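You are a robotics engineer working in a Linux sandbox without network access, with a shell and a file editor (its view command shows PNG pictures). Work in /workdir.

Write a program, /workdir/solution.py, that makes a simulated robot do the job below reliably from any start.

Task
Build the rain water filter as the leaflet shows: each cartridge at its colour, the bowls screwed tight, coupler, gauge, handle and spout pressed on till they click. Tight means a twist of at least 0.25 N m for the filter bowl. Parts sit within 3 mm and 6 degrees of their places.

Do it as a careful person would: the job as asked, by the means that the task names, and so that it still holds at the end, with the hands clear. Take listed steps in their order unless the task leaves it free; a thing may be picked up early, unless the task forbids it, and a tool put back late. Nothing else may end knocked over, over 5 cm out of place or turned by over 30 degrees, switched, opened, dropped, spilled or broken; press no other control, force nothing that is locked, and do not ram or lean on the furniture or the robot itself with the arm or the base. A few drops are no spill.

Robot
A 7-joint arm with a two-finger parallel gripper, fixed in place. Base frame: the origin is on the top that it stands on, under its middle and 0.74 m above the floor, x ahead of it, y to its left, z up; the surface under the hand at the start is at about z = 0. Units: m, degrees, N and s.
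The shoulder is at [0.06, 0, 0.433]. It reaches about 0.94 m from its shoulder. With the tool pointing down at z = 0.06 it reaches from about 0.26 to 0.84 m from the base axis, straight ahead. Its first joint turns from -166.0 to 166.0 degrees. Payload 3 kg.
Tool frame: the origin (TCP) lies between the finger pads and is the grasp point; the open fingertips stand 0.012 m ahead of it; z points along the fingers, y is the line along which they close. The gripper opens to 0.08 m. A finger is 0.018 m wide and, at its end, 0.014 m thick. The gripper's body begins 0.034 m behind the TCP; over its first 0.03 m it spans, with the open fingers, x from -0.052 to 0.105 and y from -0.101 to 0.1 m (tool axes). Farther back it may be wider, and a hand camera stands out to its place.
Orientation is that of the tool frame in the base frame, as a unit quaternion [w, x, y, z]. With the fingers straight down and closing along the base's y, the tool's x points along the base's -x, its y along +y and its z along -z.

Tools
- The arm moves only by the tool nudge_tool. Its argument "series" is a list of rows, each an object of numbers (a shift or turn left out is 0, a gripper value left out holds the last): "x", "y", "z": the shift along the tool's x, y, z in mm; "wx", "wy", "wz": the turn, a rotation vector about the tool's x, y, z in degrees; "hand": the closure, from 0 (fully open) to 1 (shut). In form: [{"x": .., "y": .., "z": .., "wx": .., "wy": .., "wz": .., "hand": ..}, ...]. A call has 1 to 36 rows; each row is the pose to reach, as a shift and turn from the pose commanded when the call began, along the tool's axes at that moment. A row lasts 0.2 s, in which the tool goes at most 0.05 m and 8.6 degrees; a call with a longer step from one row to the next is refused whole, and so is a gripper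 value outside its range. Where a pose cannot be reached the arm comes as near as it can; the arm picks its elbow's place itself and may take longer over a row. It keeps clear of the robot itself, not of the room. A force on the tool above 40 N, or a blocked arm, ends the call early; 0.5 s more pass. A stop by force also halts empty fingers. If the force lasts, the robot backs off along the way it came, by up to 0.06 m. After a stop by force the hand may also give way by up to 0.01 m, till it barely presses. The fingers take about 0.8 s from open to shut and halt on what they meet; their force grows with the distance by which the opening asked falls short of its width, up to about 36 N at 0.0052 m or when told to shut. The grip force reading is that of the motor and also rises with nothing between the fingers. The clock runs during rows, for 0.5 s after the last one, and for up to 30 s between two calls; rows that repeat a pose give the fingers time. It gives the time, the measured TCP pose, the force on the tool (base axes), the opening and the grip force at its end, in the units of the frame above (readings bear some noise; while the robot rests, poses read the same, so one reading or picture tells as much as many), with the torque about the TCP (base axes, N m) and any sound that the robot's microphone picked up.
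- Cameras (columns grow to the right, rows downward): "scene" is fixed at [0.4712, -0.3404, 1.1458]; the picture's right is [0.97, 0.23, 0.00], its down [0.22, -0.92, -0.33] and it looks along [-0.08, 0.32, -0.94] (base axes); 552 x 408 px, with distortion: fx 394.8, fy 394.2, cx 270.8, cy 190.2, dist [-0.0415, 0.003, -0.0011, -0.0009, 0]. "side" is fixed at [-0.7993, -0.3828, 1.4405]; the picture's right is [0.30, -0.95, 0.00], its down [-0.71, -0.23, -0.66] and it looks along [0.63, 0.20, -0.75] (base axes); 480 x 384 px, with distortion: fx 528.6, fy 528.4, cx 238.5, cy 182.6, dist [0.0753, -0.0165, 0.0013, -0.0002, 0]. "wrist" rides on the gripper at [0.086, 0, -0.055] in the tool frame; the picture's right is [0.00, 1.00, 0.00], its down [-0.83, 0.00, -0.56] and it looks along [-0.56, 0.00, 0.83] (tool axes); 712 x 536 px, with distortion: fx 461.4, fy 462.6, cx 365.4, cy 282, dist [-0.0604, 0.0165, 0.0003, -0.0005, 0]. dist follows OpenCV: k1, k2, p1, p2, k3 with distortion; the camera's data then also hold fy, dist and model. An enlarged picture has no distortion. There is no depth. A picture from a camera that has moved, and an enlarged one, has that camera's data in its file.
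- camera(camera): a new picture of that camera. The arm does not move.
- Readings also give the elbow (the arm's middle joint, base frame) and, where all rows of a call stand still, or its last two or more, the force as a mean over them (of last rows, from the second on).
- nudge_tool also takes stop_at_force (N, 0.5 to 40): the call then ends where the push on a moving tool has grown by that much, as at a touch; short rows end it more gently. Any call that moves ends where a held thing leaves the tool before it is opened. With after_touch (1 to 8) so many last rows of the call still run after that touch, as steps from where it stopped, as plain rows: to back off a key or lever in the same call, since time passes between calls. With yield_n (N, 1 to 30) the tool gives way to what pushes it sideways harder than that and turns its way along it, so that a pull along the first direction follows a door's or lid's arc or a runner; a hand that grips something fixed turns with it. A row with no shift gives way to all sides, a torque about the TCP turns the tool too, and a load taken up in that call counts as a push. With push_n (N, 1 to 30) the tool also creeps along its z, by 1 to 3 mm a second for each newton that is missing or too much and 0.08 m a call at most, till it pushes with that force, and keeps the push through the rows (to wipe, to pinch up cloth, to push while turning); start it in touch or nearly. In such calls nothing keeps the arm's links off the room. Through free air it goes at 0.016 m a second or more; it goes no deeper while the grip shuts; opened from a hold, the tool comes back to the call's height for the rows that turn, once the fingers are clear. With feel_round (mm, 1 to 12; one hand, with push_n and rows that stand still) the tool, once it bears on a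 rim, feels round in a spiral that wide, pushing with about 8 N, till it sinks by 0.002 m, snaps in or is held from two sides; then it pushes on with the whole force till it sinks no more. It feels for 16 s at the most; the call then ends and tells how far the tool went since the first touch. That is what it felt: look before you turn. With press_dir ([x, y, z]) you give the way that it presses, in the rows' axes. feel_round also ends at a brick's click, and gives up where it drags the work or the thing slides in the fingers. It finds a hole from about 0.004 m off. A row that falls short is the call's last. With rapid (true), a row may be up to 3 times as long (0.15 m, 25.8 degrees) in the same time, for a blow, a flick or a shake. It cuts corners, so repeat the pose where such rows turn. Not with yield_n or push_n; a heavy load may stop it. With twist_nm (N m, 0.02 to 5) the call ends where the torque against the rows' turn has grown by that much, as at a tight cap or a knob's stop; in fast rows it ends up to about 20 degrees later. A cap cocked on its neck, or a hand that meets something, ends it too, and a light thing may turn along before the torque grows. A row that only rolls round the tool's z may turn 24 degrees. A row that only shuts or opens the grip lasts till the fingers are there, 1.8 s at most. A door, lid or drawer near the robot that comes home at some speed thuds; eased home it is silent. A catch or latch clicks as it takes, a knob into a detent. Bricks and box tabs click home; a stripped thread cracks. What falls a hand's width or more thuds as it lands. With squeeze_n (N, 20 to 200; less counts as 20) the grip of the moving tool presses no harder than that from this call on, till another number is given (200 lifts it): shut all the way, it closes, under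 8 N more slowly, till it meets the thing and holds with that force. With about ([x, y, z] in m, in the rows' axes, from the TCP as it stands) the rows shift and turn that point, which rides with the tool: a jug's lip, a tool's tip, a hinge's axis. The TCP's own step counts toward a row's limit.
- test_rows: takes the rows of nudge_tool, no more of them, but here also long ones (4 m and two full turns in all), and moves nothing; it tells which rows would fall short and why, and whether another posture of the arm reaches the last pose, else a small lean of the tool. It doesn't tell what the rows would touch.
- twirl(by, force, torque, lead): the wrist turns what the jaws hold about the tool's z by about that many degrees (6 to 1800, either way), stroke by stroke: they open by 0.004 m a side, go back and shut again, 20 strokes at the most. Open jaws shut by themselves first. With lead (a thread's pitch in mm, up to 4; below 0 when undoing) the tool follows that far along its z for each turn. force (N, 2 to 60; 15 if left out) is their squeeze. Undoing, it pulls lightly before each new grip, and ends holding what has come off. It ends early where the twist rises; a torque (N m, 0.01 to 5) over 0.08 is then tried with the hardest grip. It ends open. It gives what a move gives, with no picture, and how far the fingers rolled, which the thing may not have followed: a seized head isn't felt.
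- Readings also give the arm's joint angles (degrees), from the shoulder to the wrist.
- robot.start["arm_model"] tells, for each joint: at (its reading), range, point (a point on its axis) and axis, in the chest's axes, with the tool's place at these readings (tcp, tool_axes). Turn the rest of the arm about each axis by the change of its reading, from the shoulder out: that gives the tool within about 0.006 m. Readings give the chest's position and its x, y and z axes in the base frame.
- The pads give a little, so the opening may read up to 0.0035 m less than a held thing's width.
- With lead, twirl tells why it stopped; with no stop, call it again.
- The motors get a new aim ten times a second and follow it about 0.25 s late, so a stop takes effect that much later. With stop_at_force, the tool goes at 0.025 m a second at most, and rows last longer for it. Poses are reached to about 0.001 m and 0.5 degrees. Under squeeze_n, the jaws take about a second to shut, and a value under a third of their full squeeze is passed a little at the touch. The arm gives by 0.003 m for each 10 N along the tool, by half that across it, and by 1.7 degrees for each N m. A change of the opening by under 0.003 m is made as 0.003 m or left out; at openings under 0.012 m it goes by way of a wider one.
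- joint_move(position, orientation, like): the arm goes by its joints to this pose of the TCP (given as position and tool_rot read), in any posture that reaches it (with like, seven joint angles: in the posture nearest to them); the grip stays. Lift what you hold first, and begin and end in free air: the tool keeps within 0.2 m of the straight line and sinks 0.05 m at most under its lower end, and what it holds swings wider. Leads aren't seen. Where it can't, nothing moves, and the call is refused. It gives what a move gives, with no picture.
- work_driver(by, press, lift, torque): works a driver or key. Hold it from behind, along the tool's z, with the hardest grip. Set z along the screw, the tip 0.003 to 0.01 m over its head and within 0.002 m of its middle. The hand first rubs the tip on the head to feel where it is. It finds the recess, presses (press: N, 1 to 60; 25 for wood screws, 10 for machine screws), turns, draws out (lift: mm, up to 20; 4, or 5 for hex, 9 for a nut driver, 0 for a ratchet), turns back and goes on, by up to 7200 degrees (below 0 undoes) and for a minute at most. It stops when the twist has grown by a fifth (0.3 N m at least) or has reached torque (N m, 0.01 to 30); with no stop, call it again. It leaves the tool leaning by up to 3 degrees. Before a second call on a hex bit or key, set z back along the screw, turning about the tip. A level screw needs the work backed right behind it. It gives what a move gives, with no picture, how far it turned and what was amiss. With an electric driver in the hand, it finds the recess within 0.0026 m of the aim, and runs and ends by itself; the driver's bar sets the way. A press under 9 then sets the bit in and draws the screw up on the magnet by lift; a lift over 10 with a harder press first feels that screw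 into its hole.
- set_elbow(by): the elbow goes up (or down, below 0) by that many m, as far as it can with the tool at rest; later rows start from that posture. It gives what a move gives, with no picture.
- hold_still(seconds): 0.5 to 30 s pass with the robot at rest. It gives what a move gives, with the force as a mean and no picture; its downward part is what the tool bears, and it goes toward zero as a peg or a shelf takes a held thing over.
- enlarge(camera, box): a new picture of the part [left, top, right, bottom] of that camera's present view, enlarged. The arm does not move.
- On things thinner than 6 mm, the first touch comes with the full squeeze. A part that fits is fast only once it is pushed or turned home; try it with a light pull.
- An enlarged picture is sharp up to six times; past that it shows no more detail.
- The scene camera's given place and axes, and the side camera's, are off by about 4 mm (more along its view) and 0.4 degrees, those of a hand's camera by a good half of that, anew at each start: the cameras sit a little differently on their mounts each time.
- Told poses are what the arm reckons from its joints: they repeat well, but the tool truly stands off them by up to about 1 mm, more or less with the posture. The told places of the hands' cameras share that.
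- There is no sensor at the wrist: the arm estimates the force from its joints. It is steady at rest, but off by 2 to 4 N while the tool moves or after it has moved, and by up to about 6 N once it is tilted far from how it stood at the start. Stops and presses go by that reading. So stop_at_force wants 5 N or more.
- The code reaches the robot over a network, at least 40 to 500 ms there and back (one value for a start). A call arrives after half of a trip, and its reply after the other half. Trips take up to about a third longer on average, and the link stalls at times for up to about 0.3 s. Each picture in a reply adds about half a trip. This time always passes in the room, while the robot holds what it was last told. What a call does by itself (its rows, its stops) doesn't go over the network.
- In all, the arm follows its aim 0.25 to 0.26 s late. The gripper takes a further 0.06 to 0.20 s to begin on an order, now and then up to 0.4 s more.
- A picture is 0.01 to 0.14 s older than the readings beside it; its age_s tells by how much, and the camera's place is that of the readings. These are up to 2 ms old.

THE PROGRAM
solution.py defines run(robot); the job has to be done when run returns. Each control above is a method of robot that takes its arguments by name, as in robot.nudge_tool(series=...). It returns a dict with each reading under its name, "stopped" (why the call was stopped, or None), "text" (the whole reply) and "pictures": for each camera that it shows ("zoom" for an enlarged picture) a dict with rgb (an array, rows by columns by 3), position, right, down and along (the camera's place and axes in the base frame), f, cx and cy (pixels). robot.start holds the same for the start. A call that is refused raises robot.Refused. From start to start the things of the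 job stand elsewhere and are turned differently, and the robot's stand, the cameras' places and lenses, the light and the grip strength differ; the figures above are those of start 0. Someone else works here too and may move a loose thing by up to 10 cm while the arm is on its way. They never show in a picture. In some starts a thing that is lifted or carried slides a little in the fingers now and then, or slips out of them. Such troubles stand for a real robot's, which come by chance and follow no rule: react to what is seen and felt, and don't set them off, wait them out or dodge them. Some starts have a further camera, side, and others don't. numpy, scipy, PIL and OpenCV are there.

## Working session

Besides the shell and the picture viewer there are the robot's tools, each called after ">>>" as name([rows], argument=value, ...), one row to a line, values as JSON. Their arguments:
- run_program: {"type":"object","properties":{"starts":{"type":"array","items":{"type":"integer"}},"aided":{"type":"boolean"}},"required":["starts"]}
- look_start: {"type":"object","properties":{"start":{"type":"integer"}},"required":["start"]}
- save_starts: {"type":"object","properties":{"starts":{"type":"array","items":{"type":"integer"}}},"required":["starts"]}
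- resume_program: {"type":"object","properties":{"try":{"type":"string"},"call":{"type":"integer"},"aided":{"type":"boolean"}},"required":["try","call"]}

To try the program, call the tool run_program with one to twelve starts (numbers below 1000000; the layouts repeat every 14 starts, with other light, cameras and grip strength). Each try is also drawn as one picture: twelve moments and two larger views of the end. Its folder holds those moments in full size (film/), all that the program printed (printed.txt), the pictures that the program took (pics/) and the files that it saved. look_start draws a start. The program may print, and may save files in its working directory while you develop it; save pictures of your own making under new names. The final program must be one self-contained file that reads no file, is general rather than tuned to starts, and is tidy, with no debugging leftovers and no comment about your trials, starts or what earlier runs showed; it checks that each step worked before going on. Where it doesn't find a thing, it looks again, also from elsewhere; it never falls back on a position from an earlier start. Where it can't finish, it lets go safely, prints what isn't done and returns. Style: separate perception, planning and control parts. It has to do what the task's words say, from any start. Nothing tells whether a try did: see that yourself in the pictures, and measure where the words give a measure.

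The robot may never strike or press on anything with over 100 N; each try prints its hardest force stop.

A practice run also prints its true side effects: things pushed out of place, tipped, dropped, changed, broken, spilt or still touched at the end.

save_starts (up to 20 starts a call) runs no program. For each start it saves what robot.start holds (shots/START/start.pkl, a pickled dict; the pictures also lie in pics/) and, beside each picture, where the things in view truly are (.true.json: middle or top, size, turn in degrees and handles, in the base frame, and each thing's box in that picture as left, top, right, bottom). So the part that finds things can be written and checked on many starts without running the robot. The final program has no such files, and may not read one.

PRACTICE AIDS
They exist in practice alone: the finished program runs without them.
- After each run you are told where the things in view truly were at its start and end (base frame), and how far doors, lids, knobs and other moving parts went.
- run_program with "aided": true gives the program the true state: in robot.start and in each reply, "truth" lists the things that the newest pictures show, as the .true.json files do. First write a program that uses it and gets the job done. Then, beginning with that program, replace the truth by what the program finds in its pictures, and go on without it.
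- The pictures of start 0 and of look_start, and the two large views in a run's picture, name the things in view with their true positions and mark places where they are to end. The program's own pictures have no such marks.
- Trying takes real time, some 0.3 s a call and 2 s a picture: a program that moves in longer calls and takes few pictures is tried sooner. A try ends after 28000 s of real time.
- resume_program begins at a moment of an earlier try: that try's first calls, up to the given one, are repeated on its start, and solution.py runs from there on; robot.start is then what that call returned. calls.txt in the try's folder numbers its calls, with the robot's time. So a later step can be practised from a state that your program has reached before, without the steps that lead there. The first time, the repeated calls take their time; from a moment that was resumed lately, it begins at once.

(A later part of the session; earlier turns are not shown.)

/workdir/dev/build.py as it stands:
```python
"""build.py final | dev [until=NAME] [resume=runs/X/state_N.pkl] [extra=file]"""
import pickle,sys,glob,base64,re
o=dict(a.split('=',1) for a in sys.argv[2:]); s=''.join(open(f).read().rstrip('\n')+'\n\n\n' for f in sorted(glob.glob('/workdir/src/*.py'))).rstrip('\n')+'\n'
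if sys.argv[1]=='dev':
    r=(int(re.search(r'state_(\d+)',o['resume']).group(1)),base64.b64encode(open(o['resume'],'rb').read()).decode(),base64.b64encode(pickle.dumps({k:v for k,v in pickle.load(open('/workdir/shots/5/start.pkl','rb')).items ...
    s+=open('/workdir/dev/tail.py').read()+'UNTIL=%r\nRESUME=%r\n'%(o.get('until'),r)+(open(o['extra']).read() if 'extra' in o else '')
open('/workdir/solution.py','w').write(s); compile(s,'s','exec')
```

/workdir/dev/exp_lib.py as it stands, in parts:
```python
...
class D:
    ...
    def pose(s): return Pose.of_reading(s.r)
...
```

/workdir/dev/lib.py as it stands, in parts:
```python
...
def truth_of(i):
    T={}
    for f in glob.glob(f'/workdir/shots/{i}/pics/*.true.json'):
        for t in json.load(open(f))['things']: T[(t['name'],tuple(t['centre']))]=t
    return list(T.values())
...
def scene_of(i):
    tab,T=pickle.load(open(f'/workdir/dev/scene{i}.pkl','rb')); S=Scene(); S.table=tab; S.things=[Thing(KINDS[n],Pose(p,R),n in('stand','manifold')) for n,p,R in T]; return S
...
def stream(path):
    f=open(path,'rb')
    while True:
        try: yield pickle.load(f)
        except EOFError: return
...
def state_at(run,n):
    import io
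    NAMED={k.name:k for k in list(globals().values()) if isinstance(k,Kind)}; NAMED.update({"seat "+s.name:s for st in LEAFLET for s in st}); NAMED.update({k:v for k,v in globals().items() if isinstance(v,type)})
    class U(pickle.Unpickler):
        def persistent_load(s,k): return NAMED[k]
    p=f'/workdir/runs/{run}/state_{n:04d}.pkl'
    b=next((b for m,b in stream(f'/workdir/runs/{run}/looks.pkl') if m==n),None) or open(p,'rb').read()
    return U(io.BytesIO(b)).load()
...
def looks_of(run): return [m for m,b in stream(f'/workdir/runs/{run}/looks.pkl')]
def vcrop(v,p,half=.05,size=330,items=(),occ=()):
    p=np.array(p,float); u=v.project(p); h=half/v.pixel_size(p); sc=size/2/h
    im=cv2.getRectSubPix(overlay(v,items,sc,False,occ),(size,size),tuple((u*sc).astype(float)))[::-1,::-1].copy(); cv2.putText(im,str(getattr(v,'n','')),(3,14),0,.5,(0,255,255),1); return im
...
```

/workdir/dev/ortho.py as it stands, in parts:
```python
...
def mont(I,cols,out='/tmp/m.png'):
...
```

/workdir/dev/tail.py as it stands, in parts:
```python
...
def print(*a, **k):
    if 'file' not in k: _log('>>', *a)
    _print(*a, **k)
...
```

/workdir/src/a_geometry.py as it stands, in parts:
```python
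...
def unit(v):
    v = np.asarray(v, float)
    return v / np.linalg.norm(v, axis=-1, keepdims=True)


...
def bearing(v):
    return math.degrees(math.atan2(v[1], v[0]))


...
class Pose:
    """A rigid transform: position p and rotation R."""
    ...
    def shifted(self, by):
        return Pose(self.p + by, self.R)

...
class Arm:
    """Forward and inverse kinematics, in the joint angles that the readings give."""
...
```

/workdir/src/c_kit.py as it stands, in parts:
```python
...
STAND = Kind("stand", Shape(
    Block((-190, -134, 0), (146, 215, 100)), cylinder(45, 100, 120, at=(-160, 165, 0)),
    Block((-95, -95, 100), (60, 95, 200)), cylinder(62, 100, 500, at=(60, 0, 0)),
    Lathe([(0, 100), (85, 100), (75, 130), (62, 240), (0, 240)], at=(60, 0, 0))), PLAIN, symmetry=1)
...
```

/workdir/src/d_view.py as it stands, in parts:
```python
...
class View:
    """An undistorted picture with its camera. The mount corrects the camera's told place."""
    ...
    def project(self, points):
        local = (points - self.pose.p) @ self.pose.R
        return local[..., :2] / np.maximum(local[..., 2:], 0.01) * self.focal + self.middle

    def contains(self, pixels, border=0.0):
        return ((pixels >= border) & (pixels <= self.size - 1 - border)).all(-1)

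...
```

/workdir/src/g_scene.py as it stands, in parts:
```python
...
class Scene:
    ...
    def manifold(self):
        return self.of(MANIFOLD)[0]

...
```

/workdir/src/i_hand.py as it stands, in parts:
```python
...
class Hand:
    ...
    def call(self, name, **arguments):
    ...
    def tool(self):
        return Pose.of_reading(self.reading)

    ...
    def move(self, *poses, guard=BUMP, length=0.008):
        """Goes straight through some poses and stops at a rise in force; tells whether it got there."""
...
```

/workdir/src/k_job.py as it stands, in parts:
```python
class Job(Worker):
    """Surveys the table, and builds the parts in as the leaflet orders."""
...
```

View /workdir/runs/030_start30/film.png

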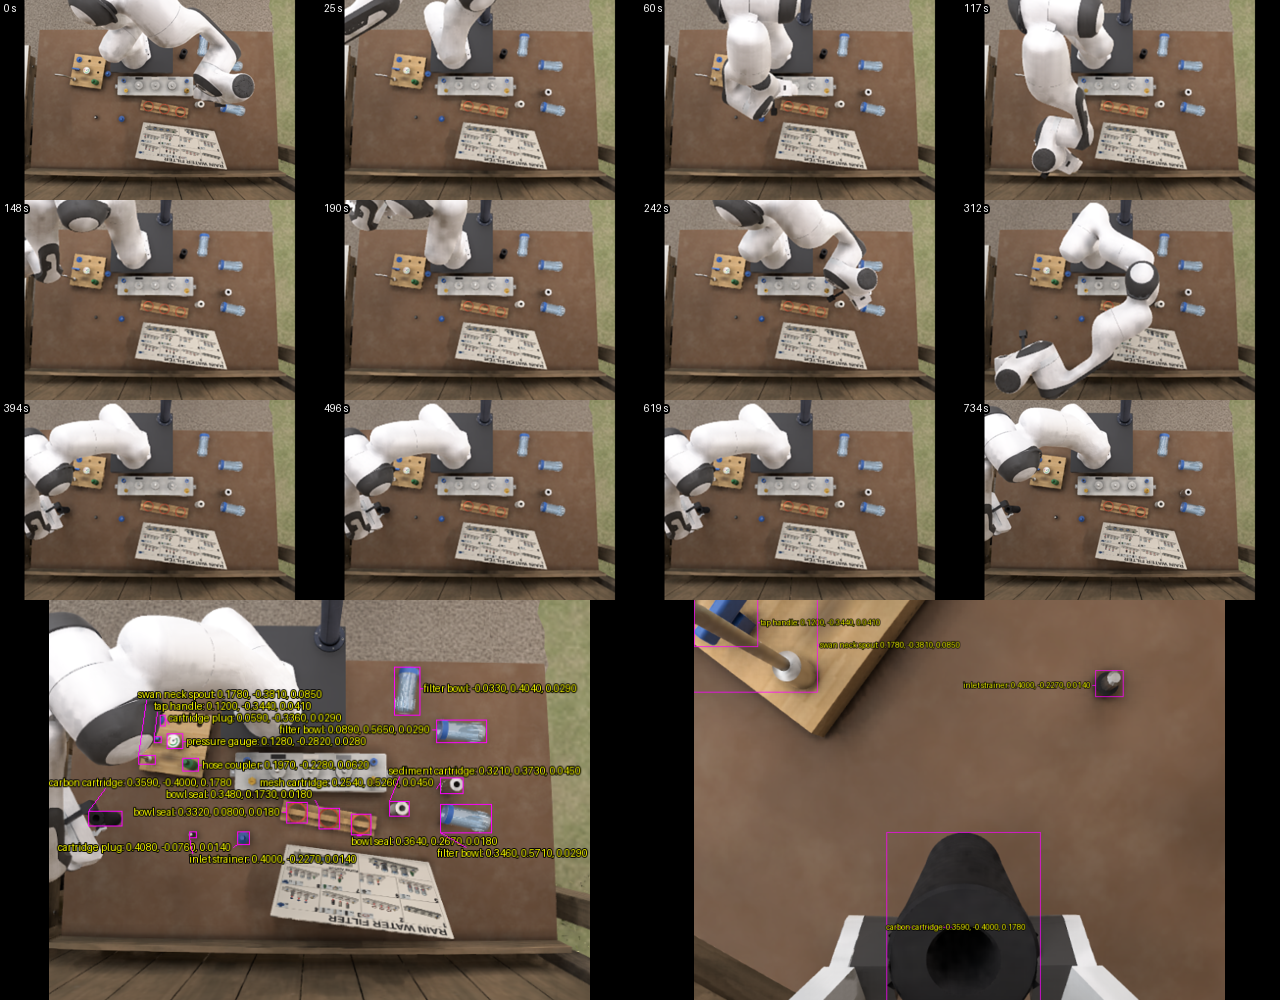

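```bash
cd /workdir && cat > /tmp/s.py <<'E'
exec(open('/workdir/dev/lib.py').read())
for i in range(14):
    T=truth_of(i); S=scene_of(i) if i<13 else None
    print(i,S and (np.round(S.manifold.pose.p[:2],3),round(bearing(S.manifold.pose.R[:,0]))),sorted({(round(t['centre'][0],3),round(t['centre'][1],3),t['centre'][2],t['tilt'],t['name'][-4:]) for t in T if ('plug' in t['name'] or 'strainer' in t['name']) and np.hypot(t['centre'][0]-.06,t['centre'][1])<.27}))
open('/tmp/st147.pkl','wb').write(next(b for m,b in stream('/workdir/runs/030_start30/looks.pkl') if m==147))
E
python /tmp/s.py; mkdir -p /tmp/r && cp /tmp/st147.pkl /tmp/r/state_0148.pkl
cat > /tmp/x.py <<'E'
def _work(s):
    h=s.hand; top=h.tool; base=top.shifted(-Z*0.015)
    def where():
        r=h.call('enlarge',camera='wrist',box=[0,0,712,536]); T=r.get('truth'); T=T['things'] if isinstance(T,dict) else T
        return [(t['centre'],t['tilt']) for t in T if 'plug' in t['name'] and t['centre'][1]>-0.25 and t['centre'][0]<0.3]
    for d in (4,7,10,12):
        f=h.force; h.move(base.shifted(-Z*d/1000),guard=8.0,length=0.002); h.call('hold_still',seconds=0.5); g=h.force-f
        h.move(top.shifted(0.03*Z)); print(d,g,where()); h.move(top)
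Job.work=_work; Job.finish=lambda s:None
E
python dev/build.py dev resume=/tmp/r/state_0148.pkl extra=/tmp/x.py
```

```text
0 (array([0.38 , 0.074]), 45) [(0.172, 0.025, 0.014, 0, 'plug')]
1 (array([0.208, 0.322]), 90) []
2 (array([0.214, 0.12 ]), 90) [(0.141, -0.165, 0.014, 0, 'plug')]
3 (array([0.215, 0.121]), 89) [(0.237, -0.136, 0.014, 0, 'plug'), (0.318, -0.068, 0.014, 0, 'iner')]
4 (array([0.378, 0.076]), 45) [(0.181, 0.027, 0.014, 0, 'plug'), (0.239, 0.068, 0.014, 0, 'plug')]
5 (array([0.377, 0.074]), 45) [(0.253, 0.089, 0.014, 0, 'plug')]
6 (array([0.378, 0.073]), 45) [(0.181, -0.069, 0.014, 0, 'plug'), (0.19, 0.04, 0.014, 0, 'plug'), (0.24, -0.124, 0.014, 0, 'plug')]
7 (array([0.217, 0.12 ]), 90) [(0.247, -0.123, 0.014, 0, 'plug')]
8 (array([0.378, 0.074]), 45) [(0.187, 0.006, 0.014, 0, 'plug'), (0.279, -0.153, 0.014, 0, 'plug'), (0.29, 0.102, 0.014, 0, 'plug')]
9 (array([0.216, 0.119]), 90) [(0.246, -0.135, 0.014, 41, 'plug')]
10 (array([ 0.468, -0.216]), 0) [(0.189, -0.175, 0.014, 42, 'plug')]
11 (array([0.448, 0.146]), 45) [(0.227, -0.035, 0.014, 0, 'plug'), (0.26, 0.122, 0.014, 0, 'plug')]
12 (array([0.38 , 0.075]), 45) [(0.168, -0.072, 0.014, 0, 'plug'), (0.263, 0.098, 0.014, 0, 'plug')]
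13 None []
```

>>> resume_program(try="030_start30", call=148, aided=true)

```text
start 30: the program ran to its end; ended at 366 s after 21 calls; force stops 0; side effects: wf carbon is still touched; picture: runs/031_start30/film.png
truly, at the start (base frame, m): bowl seal middle [0.364, 0.267, 0.018], turned -100.0 degrees; mesh cartridge middle [0.254, 0.526, 0.045], turned -7.0 degrees; cartridge plug middle [0.141, -0.165, 0.014], turned -84.0 degrees; bowl seal middle [0.348, 0.173, 0.018], turned -100.0 degrees; sediment cartridge middle [0.321, 0.373, 0.045], turned 5.0 degrees; cartridge plug middle [0.408, -0.076, 0.014], turned 98.0 degrees; bowl seal middle [0.332, 0.08, 0.018], turned -100.0 degrees; carbon cartridge middle [0.026, 0.282, 0.045], turned -175.0 degrees; cartridge plug middle [0.059, -0.336, 0.029], turned -97.0 degrees; inlet strainer middle [0.4, -0.227, 0.014], turned 30.0 degrees; filter bowl middle [-0.033, 0.404, 0.029], turned -8.0 degrees; filter bowl middle [0.089, 0.565, 0.029], turned 86.0 degrees; filter bowl middle [0.346, 0.571, 0.029], turned 78.0 degrees; hose coupler middle [0.197, -0.228, 0.062], turned -97.0 degrees; pressure gauge middle [0.128, -0.282, 0.028], turned -97.0 degrees; tap handle middle [0.12, -0.344, 0.041], turned -97.0 degrees
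truly, at the end (base frame, m): bowl seal middle [0.364, 0.267, 0.018], turned -100.0 degrees; mesh cartridge middle [0.254, 0.526, 0.045], turned -7.0 degrees; cartridge plug middle [0.142, -0.164, 0.041], turned -84.0 degrees; bowl seal middle [0.348, 0.173, 0.018], turned -100.0 degrees; sediment cartridge middle [0.321, 0.373, 0.045], turned 5.0 degrees; cartridge plug middle [0.408, -0.076, 0.014], turned 98.0 degrees; bowl seal middle [0.332, 0.08, 0.018], turned -100.0 degrees; carbon cartridge middle [0.141, -0.165, 0.09], turned 48.0 degrees; cartridge plug middle [0.059, -0.336, 0.029], turned -97.0 degrees; inlet strainer middle [0.4, -0.227, 0.014], turned 30.0 degrees; filter bowl middle [-0.033, 0.404, 0.029], turned -8.0 degrees; filter bowl middle [0.089, 0.565, 0.029], turned 86.0 degrees; filter bowl middle [0.346, 0.571, 0.029], turned 78.0 degrees; hose coupler middle [0.197, -0.228, 0.062], turned -97.0 degrees; pressure gauge middle [0.128, -0.282, 0.028], turned -97.0 degrees; parts board middle [0.128, -0.282, 0.013], turned -97.0 degrees
4 [-1.   0.7  1. ] [([0.141, -0.165, 0.014], 0)]
7 [-0.2 -0.4 -0.9] [([0.141, -0.165, 0.014], 0)]
10 [-0.4 -2.6  1. ] [([0.141, -0.164, 0.068], 1)]
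12 [-1.3  0.4  0. ] [([0.141, -0.164, 0.071], 0)]
```

```bash
cd /workdir && cat > /tmp/x.py <<'E'
def _work(s):
    h=s.hand; top=h.tool; base=top.shifted(-Z*0.015); at=np.zeros(3); p0=None
    def where():
        r=h.call('enlarge',camera='wrist',box=[0,0,712,536]); T=r.get('truth'); T=T['things'] if isinstance(T,dict) else T
        return [(t['centre'],t['tilt']) for t in T if 'plug' in t['name'] and t['centre'][1]>-0.25 and t['centre'][0]<0.36]
    for d,to in ((6.5,(0.05,0.004,0)),(5,(0.09,0.007,0)),(7.5,(0.13,0.01,0)),(8.5,(0.13,-0.02,0))):
        to=np.array(to); h.move(top.shifted(at)); h.move(base.shifted(at-Z*d/1000),guard=8.0,length=0.002); f=h.force
        ok=h.move(base.shifted(to-Z*d/1000),guard=8.0); h.call('hold_still',seconds=0.5); g=h.force-f; at=(h.tool.p-base.p)*(1,1,0)
        h.move(top.shifted(at+0.04*Z)); w=where(); print(d,ok,g,at,w)
        if not w or w[0][1]>5 or w[0][0][2]>0.02: break
        at=np.array([w[0][0][0]-0.141,w[0][0][1]+0.165,0])
Job.work=_work; Job.finish=lambda s:None
E
python dev/build.py dev resume=/tmp/r/state_0148.pkl extra=/tmp/x.py
```

```text
(no output)
```

>>> resume_program(try="030_start30", call=148, aided=true)

```text
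start 30: the program ran to its end; ended at 336 s after 7 calls; force stops 0; side effects: wf carbon is still touched; picture: runs/032_start30/film.png
truly, at the start (base frame, m): bowl seal middle [0.364, 0.267, 0.018], turned -100.0 degrees; mesh cartridge middle [0.254, 0.526, 0.045], turned -7.0 degrees; cartridge plug middle [0.141, -0.165, 0.014], turned -84.0 degrees; bowl seal middle [0.348, 0.173, 0.018], turned -100.0 degrees; sediment cartridge middle [0.321, 0.373, 0.045], turned 5.0 degrees; cartridge plug middle [0.408, -0.076, 0.014], turned 98.0 degrees; bowl seal middle [0.332, 0.08, 0.018], turned -100.0 degrees; carbon cartridge middle [0.026, 0.282, 0.045], turned -175.0 degrees; cartridge plug middle [0.059, -0.336, 0.029], turned -97.0 degrees; inlet strainer middle [0.4, -0.227, 0.014], turned 30.0 degrees; filter bowl middle [-0.033, 0.404, 0.029], turned -8.0 degrees; filter bowl middle [0.089, 0.565, 0.029], turned 86.0 degrees; filter bowl middle [0.346, 0.571, 0.029], turned 78.0 degrees; hose coupler middle [0.197, -0.228, 0.062], turned -97.0 degrees; pressure gauge middle [0.128, -0.282, 0.028], turned -97.0 degrees; tap handle middle [0.12, -0.344, 0.041], turned -97.0 degrees
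truly, at the end (base frame, m): bowl seal middle [0.364, 0.267, 0.018], turned -100.0 degrees; mesh cartridge middle [0.254, 0.526, 0.045], turned -7.0 degrees; cartridge plug middle [0.19, -0.161, 0.076], turned -84.0 degrees; bowl seal middle [0.348, 0.173, 0.018], turned -100.0 degrees; sediment cartridge middle [0.321, 0.373, 0.045], turned 5.0 degrees; cartridge plug middle [0.408, -0.076, 0.014], turned 98.0 degrees; bowl seal middle [0.332, 0.08, 0.018], turned -100.0 degrees; carbon cartridge middle [0.191, -0.161, 0.129], turned 48.0 degrees; cartridge plug middle [0.059, -0.336, 0.029], turned -97.0 degrees; inlet strainer middle [0.4, -0.227, 0.014], turned 30.0 degrees; filter bowl middle [-0.033, 0.404, 0.029], turned -8.0 degrees; filter bowl middle [0.089, 0.565, 0.029], turned 86.0 degrees; filter bowl middle [0.346, 0.571, 0.029], turned 78.0 degrees; hose coupler middle [0.197, -0.228, 0.062], turned -97.0 degrees; pressure gauge middle [0.128, -0.282, 0.028], turned -97.0 degrees; tap handle middle [0.12, -0.344, 0.041], turned -97.0 degrees
6.5 True [-0.6  1.3  0.2] [ 0.0503  0.0037 -0.    ] [([0.19, -0.161, 0.076], 0)]
```

```bash
cd /workdir; cat > /tmp/s.py <<'E'
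exec(open('/workdir/dev/lib.py').read())
for m,name,kw,r in stream('/workdir/runs/030_start28/calls.pkl'):
    if m in (88,89,90,91,114,146,387,388,389,391,392,393): 
        print(m,name,kw.get('like') and np.round(kw['like']),r.get('joint angles'),r.get('position'),r.get('ft_force'),(r['text'][:700] if name=='test_rows' or m==392 else ''))
arm=Arm(pickle.load(open('/workdir/shots/0/start.pkl','rb'))); print(arm.__dict__.keys()); print([j['range'] for j in pickle.load(open('/workdir/shots/0/start.pkl','rb'))['arm_model']['joints']] if 'joints' in pickle.load(open('/workdir/shots/0/start.pkl','rb'))['arm_model'] else '')
E
python /tmp/s.py; sed -n '128,220p' src/a_geometry.py
```

```text
88 joint_move [-31.  -6.  36. 156.   8.  63.  11.] [-29.9, -5.7, 35.2, 156.0, 7.7, 63.1, 11.1] [0.3284, 0.0325, 0.2367] [1.5, 0.4, -0.3] 
89 joint_move [-30.   4.  34. 166.   3.  71.   3.] [-28.9, 3.4, 33.0, 166.1, 3.1, 70.2, 2.7] [0.1787, 0.0246, 0.2021] [6.9, 3.2, -3.6] 
90 test_rows None None None None would fall short: row 2, 3, 4, 5 (row 2: the arm would meet the robot's body; short by 0.011 m and 0.0 degrees; another posture of the arm reaches the last pose)
91 nudge_tool None [-28.6, 3.7, 33.1, 165.9, 2.6, 71.0, 3.0] [0.1771, 0.0252, 0.2034] [8.8, -0.4, -3.6] 
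114 joint_move [ 42.   4. -36. 166.   7.  71.  -1.] [30.4, 3.2, -24.6, 165.9, 6.5, 70.9, -0.4] [0.1789, 0.0258, 0.2034] [9.9, 2.5, -1.1] 
146 joint_move [-93.  51.  75. 163. -38.  87.  43.] [-91.8, 49.4, 75.8, 162.9, -37.5, 85.7, 42.4] [0.1794, 0.0258, 0.203] [10.3, -1.4, 4.3] 
387 joint_move [  -9.   -5.    0.  126.   27.   65. -172.] [-14.4, -4.7, 5.2, 125.8, 27.5, 64.9, -172.9] [0.5668, -0.0118, 0.4255] [1.0, -1.5, -4.3] 
388 joint_move [  12.  -14.    3.  171.   -0.   69. -181.] [9.5, -14.7, 5.1, 170.8, 0.5, 68.7, -181.4] [0.203, 0.0337, 0.233] [0.7, 1.5, 0.0] 
389 test_rows None None None None every row is in reach
391 nudge_tool None [-52.0, -31.4, 84.3, 173.6, 35.5, 67.3, -208.7] [0.1753, 0.0252, 0.1937] [3.9, 1.0, -1.7] 
392 nudge_tool None [-50.2, -32.4, 82.8, 173.7, 35.3, 68.6, -208.3] [0.1754, 0.0254, 0.1978] [3.2, 1.9, -2.8] time_s: 781.0
position: [0.1754, 0.0254, 0.1978]
tool_rot: [0.054, 0.917, 0.121, -0.376]
ft_force: [3.2, 1.9, -2.8]
torque: [0.08, 0.49, 0.02]
finger_gap: 0.0375
grip_force: 37.4
joint angles: [-50.2, -32.4, 82.8, 173.7, 35.3, 68.6, -208.3]
elbow: [0.0199, 0.1759, 0.7049]
out of reach, approached as far as the arm can: row 1 (row 1: joint 4, 7 at its end (1 is at the shoulder); short by 0.007 m and 0.0 degrees)
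joints allow a turn about the tool's z of: [30.0, 0.0]
chest position: [0.0, -0.0001, 0.433]
chest axes: [[1.0, 0.0, 0.0], [0.0, 1.0, 0.0], [0.0, 0.0, 1.0]]
393 nudge_tool None [-40.1, -38.9, 70.5, 173.7, 31.9, 78.0, -208.9] [0.1764, 0.0258, 0.232] [2.2, 2.1, -1.4] 
dict_keys(['shoulder', 'low', 'high'])

class Arm:
    """Forward and inverse kinematics, in the joint angles that the readings give."""

    LINKS = [(0.0, 0.0, 0), (0.0, 0.0, -90), (0.0, 0.316, 90), (0.0825, 0.0, 90),
             (-0.0825, 0.384, -90), (0.0, 0.0, 90), (0.088, 0.0, 90)]
    SIGN = np.array([1, 1, 1, -1, 1, -1, 1])
    ZERO = np.array([0, 0, 0, 0, 0, 180, 0])
    FLANGE = Pose((0.0, 0.0, 0.207), np.diag([-1.0, -1.0, 1.0]))

    def __init__(self, start):
        model = start["arm_model"]
        self.shoulder = np.round(np.add(start["chest position"], model["point"][0]), 3)
        self.low, self.high = np.array(model["range"], float).T

    def _link_turn(self, index, radians):
        twist = math.radians(self.LINKS[index][2])
        ct, st = round(math.cos(twist)), round(math.sin(twist))
        c, s = np.cos(radians), np.sin(radians)
        rows = [c, -s, 0 * c, s * ct, c * ct, 0 * c - st, s * st, c * st, 0 * c + ct]
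        return np.stack(rows, -1).reshape(np.shape(radians) + (3, 3))

    def frames(self, q):
        """Origins (n, 8, 3) and rotations (n, 8, 3, 3) of the seven links and the tool."""
        angles = np.radians(np.atleast_2d(q) * self.SIGN + self.ZERO)
        p = np.tile(self.shoulder, (len(angles), 1))
        R = np.tile(np.eye(3), (len(angles), 1, 1))
        origins, rotations = [], []
        for index, (across, along, _) in enumerate(self.LINKS):
            p = p + R[:, :, 0] * across
            R = R @ self._link_turn(index, angles[:, index])
            p = p + R[:, :, 2] * along
            origins.append(p)
            rotations.append(R)
        origins.append(p + R @ self.FLANGE.p)
        rotations.append(R @ self.FLANGE.R)
        return np.stack(origins, 1), np.stack(rotations, 1)

    def tool(self, q):
        origins, rotations = self.frames(q)
        return Pose(origins[0, -1], rotations[0, -1])

    def margin(self, q):
        """Degrees to the nearest joint limit."""
        return np.minimum(q - self.low, self.high - q).min(axis=-1)

    def postures(self, pose, step=2.0):
        """All postures (n, 7) that reach a tool pose, for a sweep of the last joint."""
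        flange = pose @ self.FLANGE.inverse()
        q7 = np.tile(np.radians(np.arange(self.low[6], self.high[6], step)), 4)
        branch6 = np.repeat([1.0, -1.0, 1.0, -1.0], len(q7) // 4)
        branch2 = np.repeat([1.0, 1.0, -1.0, -1.0], len(q7) // 4)
        R6 = flange.R @ np.swapaxes(self._link_turn(6, q7), 1, 2)
        back = self.shoulder - (flange.p - R6[:, :, 0] * self.LINKS[6][0])
        upper, fore, offset = self.LINKS[2][1], self.LINKS[4][1], self.LINKS[3][0]
        a, b = math.hypot(upper, offset), math.hypot(fore, offset)
        with np.errstate(invalid="ignore"):
            bend = np.arccos(((back ** 2).sum(1) - a * a - b * b) / (2 * a * b))
            q4 = -bend - math.atan2(offset, upper) - math.atan2(offset, fore)
            side = offset - offset * np.cos(q4) - upper * np.sin(q4)
            down = offset * np.sin(q4) - upper * np.cos(q4) - fore
            back6 = np.einsum("nij,ni->nj", R6, back)
            q6 = (np.arctan2(back6[:, 0], back6[:, 1])
                  + branch6 * np.arccos(down / np.hypot(back6[:, 0], back6[:, 1])))
        R5 = R6 @ np.swapaxes(self._link_turn(5, q6), 1, 2)
        back5 = np.einsum("nij,ni->nj", R5, back)
        q5 = np.arctan2(-back5[:, 1] / side, back5[:, 0] / side)
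        R3 = R5 @ np.swapaxes(self._link_turn(3, q4) @ self._link_turn(4, q5), 1, 2)
        q2 = branch2 * np.arccos(np.clip(R3[:, 2, 2], -1, 1))
        q1 = np.arctan2(branch2 * R3[:, 1, 2], branch2 * R3[:, 0, 2])
        q3 = np.arctan2(branch2 * R3[:, 2, 1], -branch2 * R3[:, 2, 0])
        q = (np.degrees(np.column_stack([q1, q2, q3, q4, q5, q6, q7])) - self.ZERO) * self.SIGN
        q[:, :6] = wrap(q[:, :6])
        q = q[np.isfinite(q).all(1)]
        return q[self.margin(q) > 0]

    def follow(self, q, pose):
        """The postures that the least joint motion brings from q (n, 7) to a pose near by, and which get there."""
        for _ in range(8):
            origins, rotations = self.frames(q)
            p, R = origins[:, -1], rotations[:, -1]
            twist = np.cross(R, pose.R[None], axis=1).sum(2) / 2
            error = np.hstack([pose.p - p, 0.3 * twist])
            there = np.linalg.norm(error, axis=1) < 5e-4
            if there.all():
                break
            axes = rotations[:, :7, :, 2] * self.SIGN[:, None]
            jacobian = np.dstack([np.cross(axes, p[:, None] - origins[:, :7]), 0.3 * axes])
            normal = jacobian.transpose(0, 2, 1) @ jacobian + 1e-5 * np.eye(6)
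            change = (jacobian @ np.linalg.solve(normal, error[..., None]))[..., 0]
            q = q + np.degrees(change) / np.maximum(np.abs(change).max(1, keepdims=True) / 0.2, 1.0)
        return q, there
```

```bash
cd /workdir && cat > /tmp/s.py <<'E'
exec(open('/workdir/dev/lib.py').read())
run='030_start28'; L=looks_of(run); ims=[]; c=[]
last=None; V={}
for m,name,kw,r in stream(f'/workdir/runs/{run}/calls.pkl'):
    if name=='enlarge': V[m]=r
st=state_at(run,390); P=np.array([.15,.0,.1])
for m,r in V.items():
    z=dict(r['pictures']['zoom']); z['rgb']=cv2.imdecode(np.frombuffer(z['rgb'],np.uint8),-1); v=View(z,st['mount'],st['cast']); v.n=m
    u=v.project(P)
    if v.contains(u,60): c.append((np.linalg.norm(v.pose.p-P),m,v))
print([(round(d,2),m,np.round(v.pose.p,2).tolist()) for d,m,v in sorted(c,key=lambda x:x[0])][:24])
pick=[c_ for c_ in c if c_[1]==390]+sorted(c,key=lambda x:-abs(unit(x[2].pose.p-P)[1]))[:3]
for d,m,v in pick:
    ims.append(vcrop(v,P,half=.15,size=600,items=[(STAND.shape,Pose())]))
mont(ims,2)
E
python /tmp/s.py
```

```text
[(np.float64(0.2), 426, [0.3, 0.06, 0.21]), (np.float64(0.2), 458, [0.3, 0.06, 0.21]), (np.float64(0.2), 390, [0.3, 0.06, 0.21]), (np.float64(0.27), 401, [0.41, 0.03, 0.14]), (np.float64(0.27), 435, [0.41, 0.03, 0.14]), (np.float64(0.27), 437, [0.41, 0.04, 0.14]), (np.float64(0.27), 211, [0.41, 0.03, 0.17]), (np.float64(0.27), 195, [0.41, 0.03, 0.17]), (np.float64(0.28), 413, [0.41, 0.03, 0.19]), (np.float64(0.28), 399, [0.41, 0.03, 0.19]), (np.float64(0.28), 445, [0.41, 0.03, 0.19]), (np.float64(0.28), 433, [0.41, 0.03, 0.19]), (np.float64(0.34), 256, [0.47, 0.07, 0.19]), (np.float64(0.36), 25, [0.43, -0.12, 0.29]), (np.float64(0.36), 529, [0.48, 0.07, 0.22]), (np.float64(0.36), 527, [0.48, 0.07, 0.22]), (np.float64(0.37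), 73, [0.28, -0.33, 0.2]), (np.float64(0.37), 66, [0.28, -0.33, 0.22]), (np.float64(0.37), 46, [0.28, -0.33, 0.22]), (np.float64(0.38), 543, [0.48, 0.07, 0.28]), (np.float64(0.38), 525, [0.48, 0.07, 0.28])]
```

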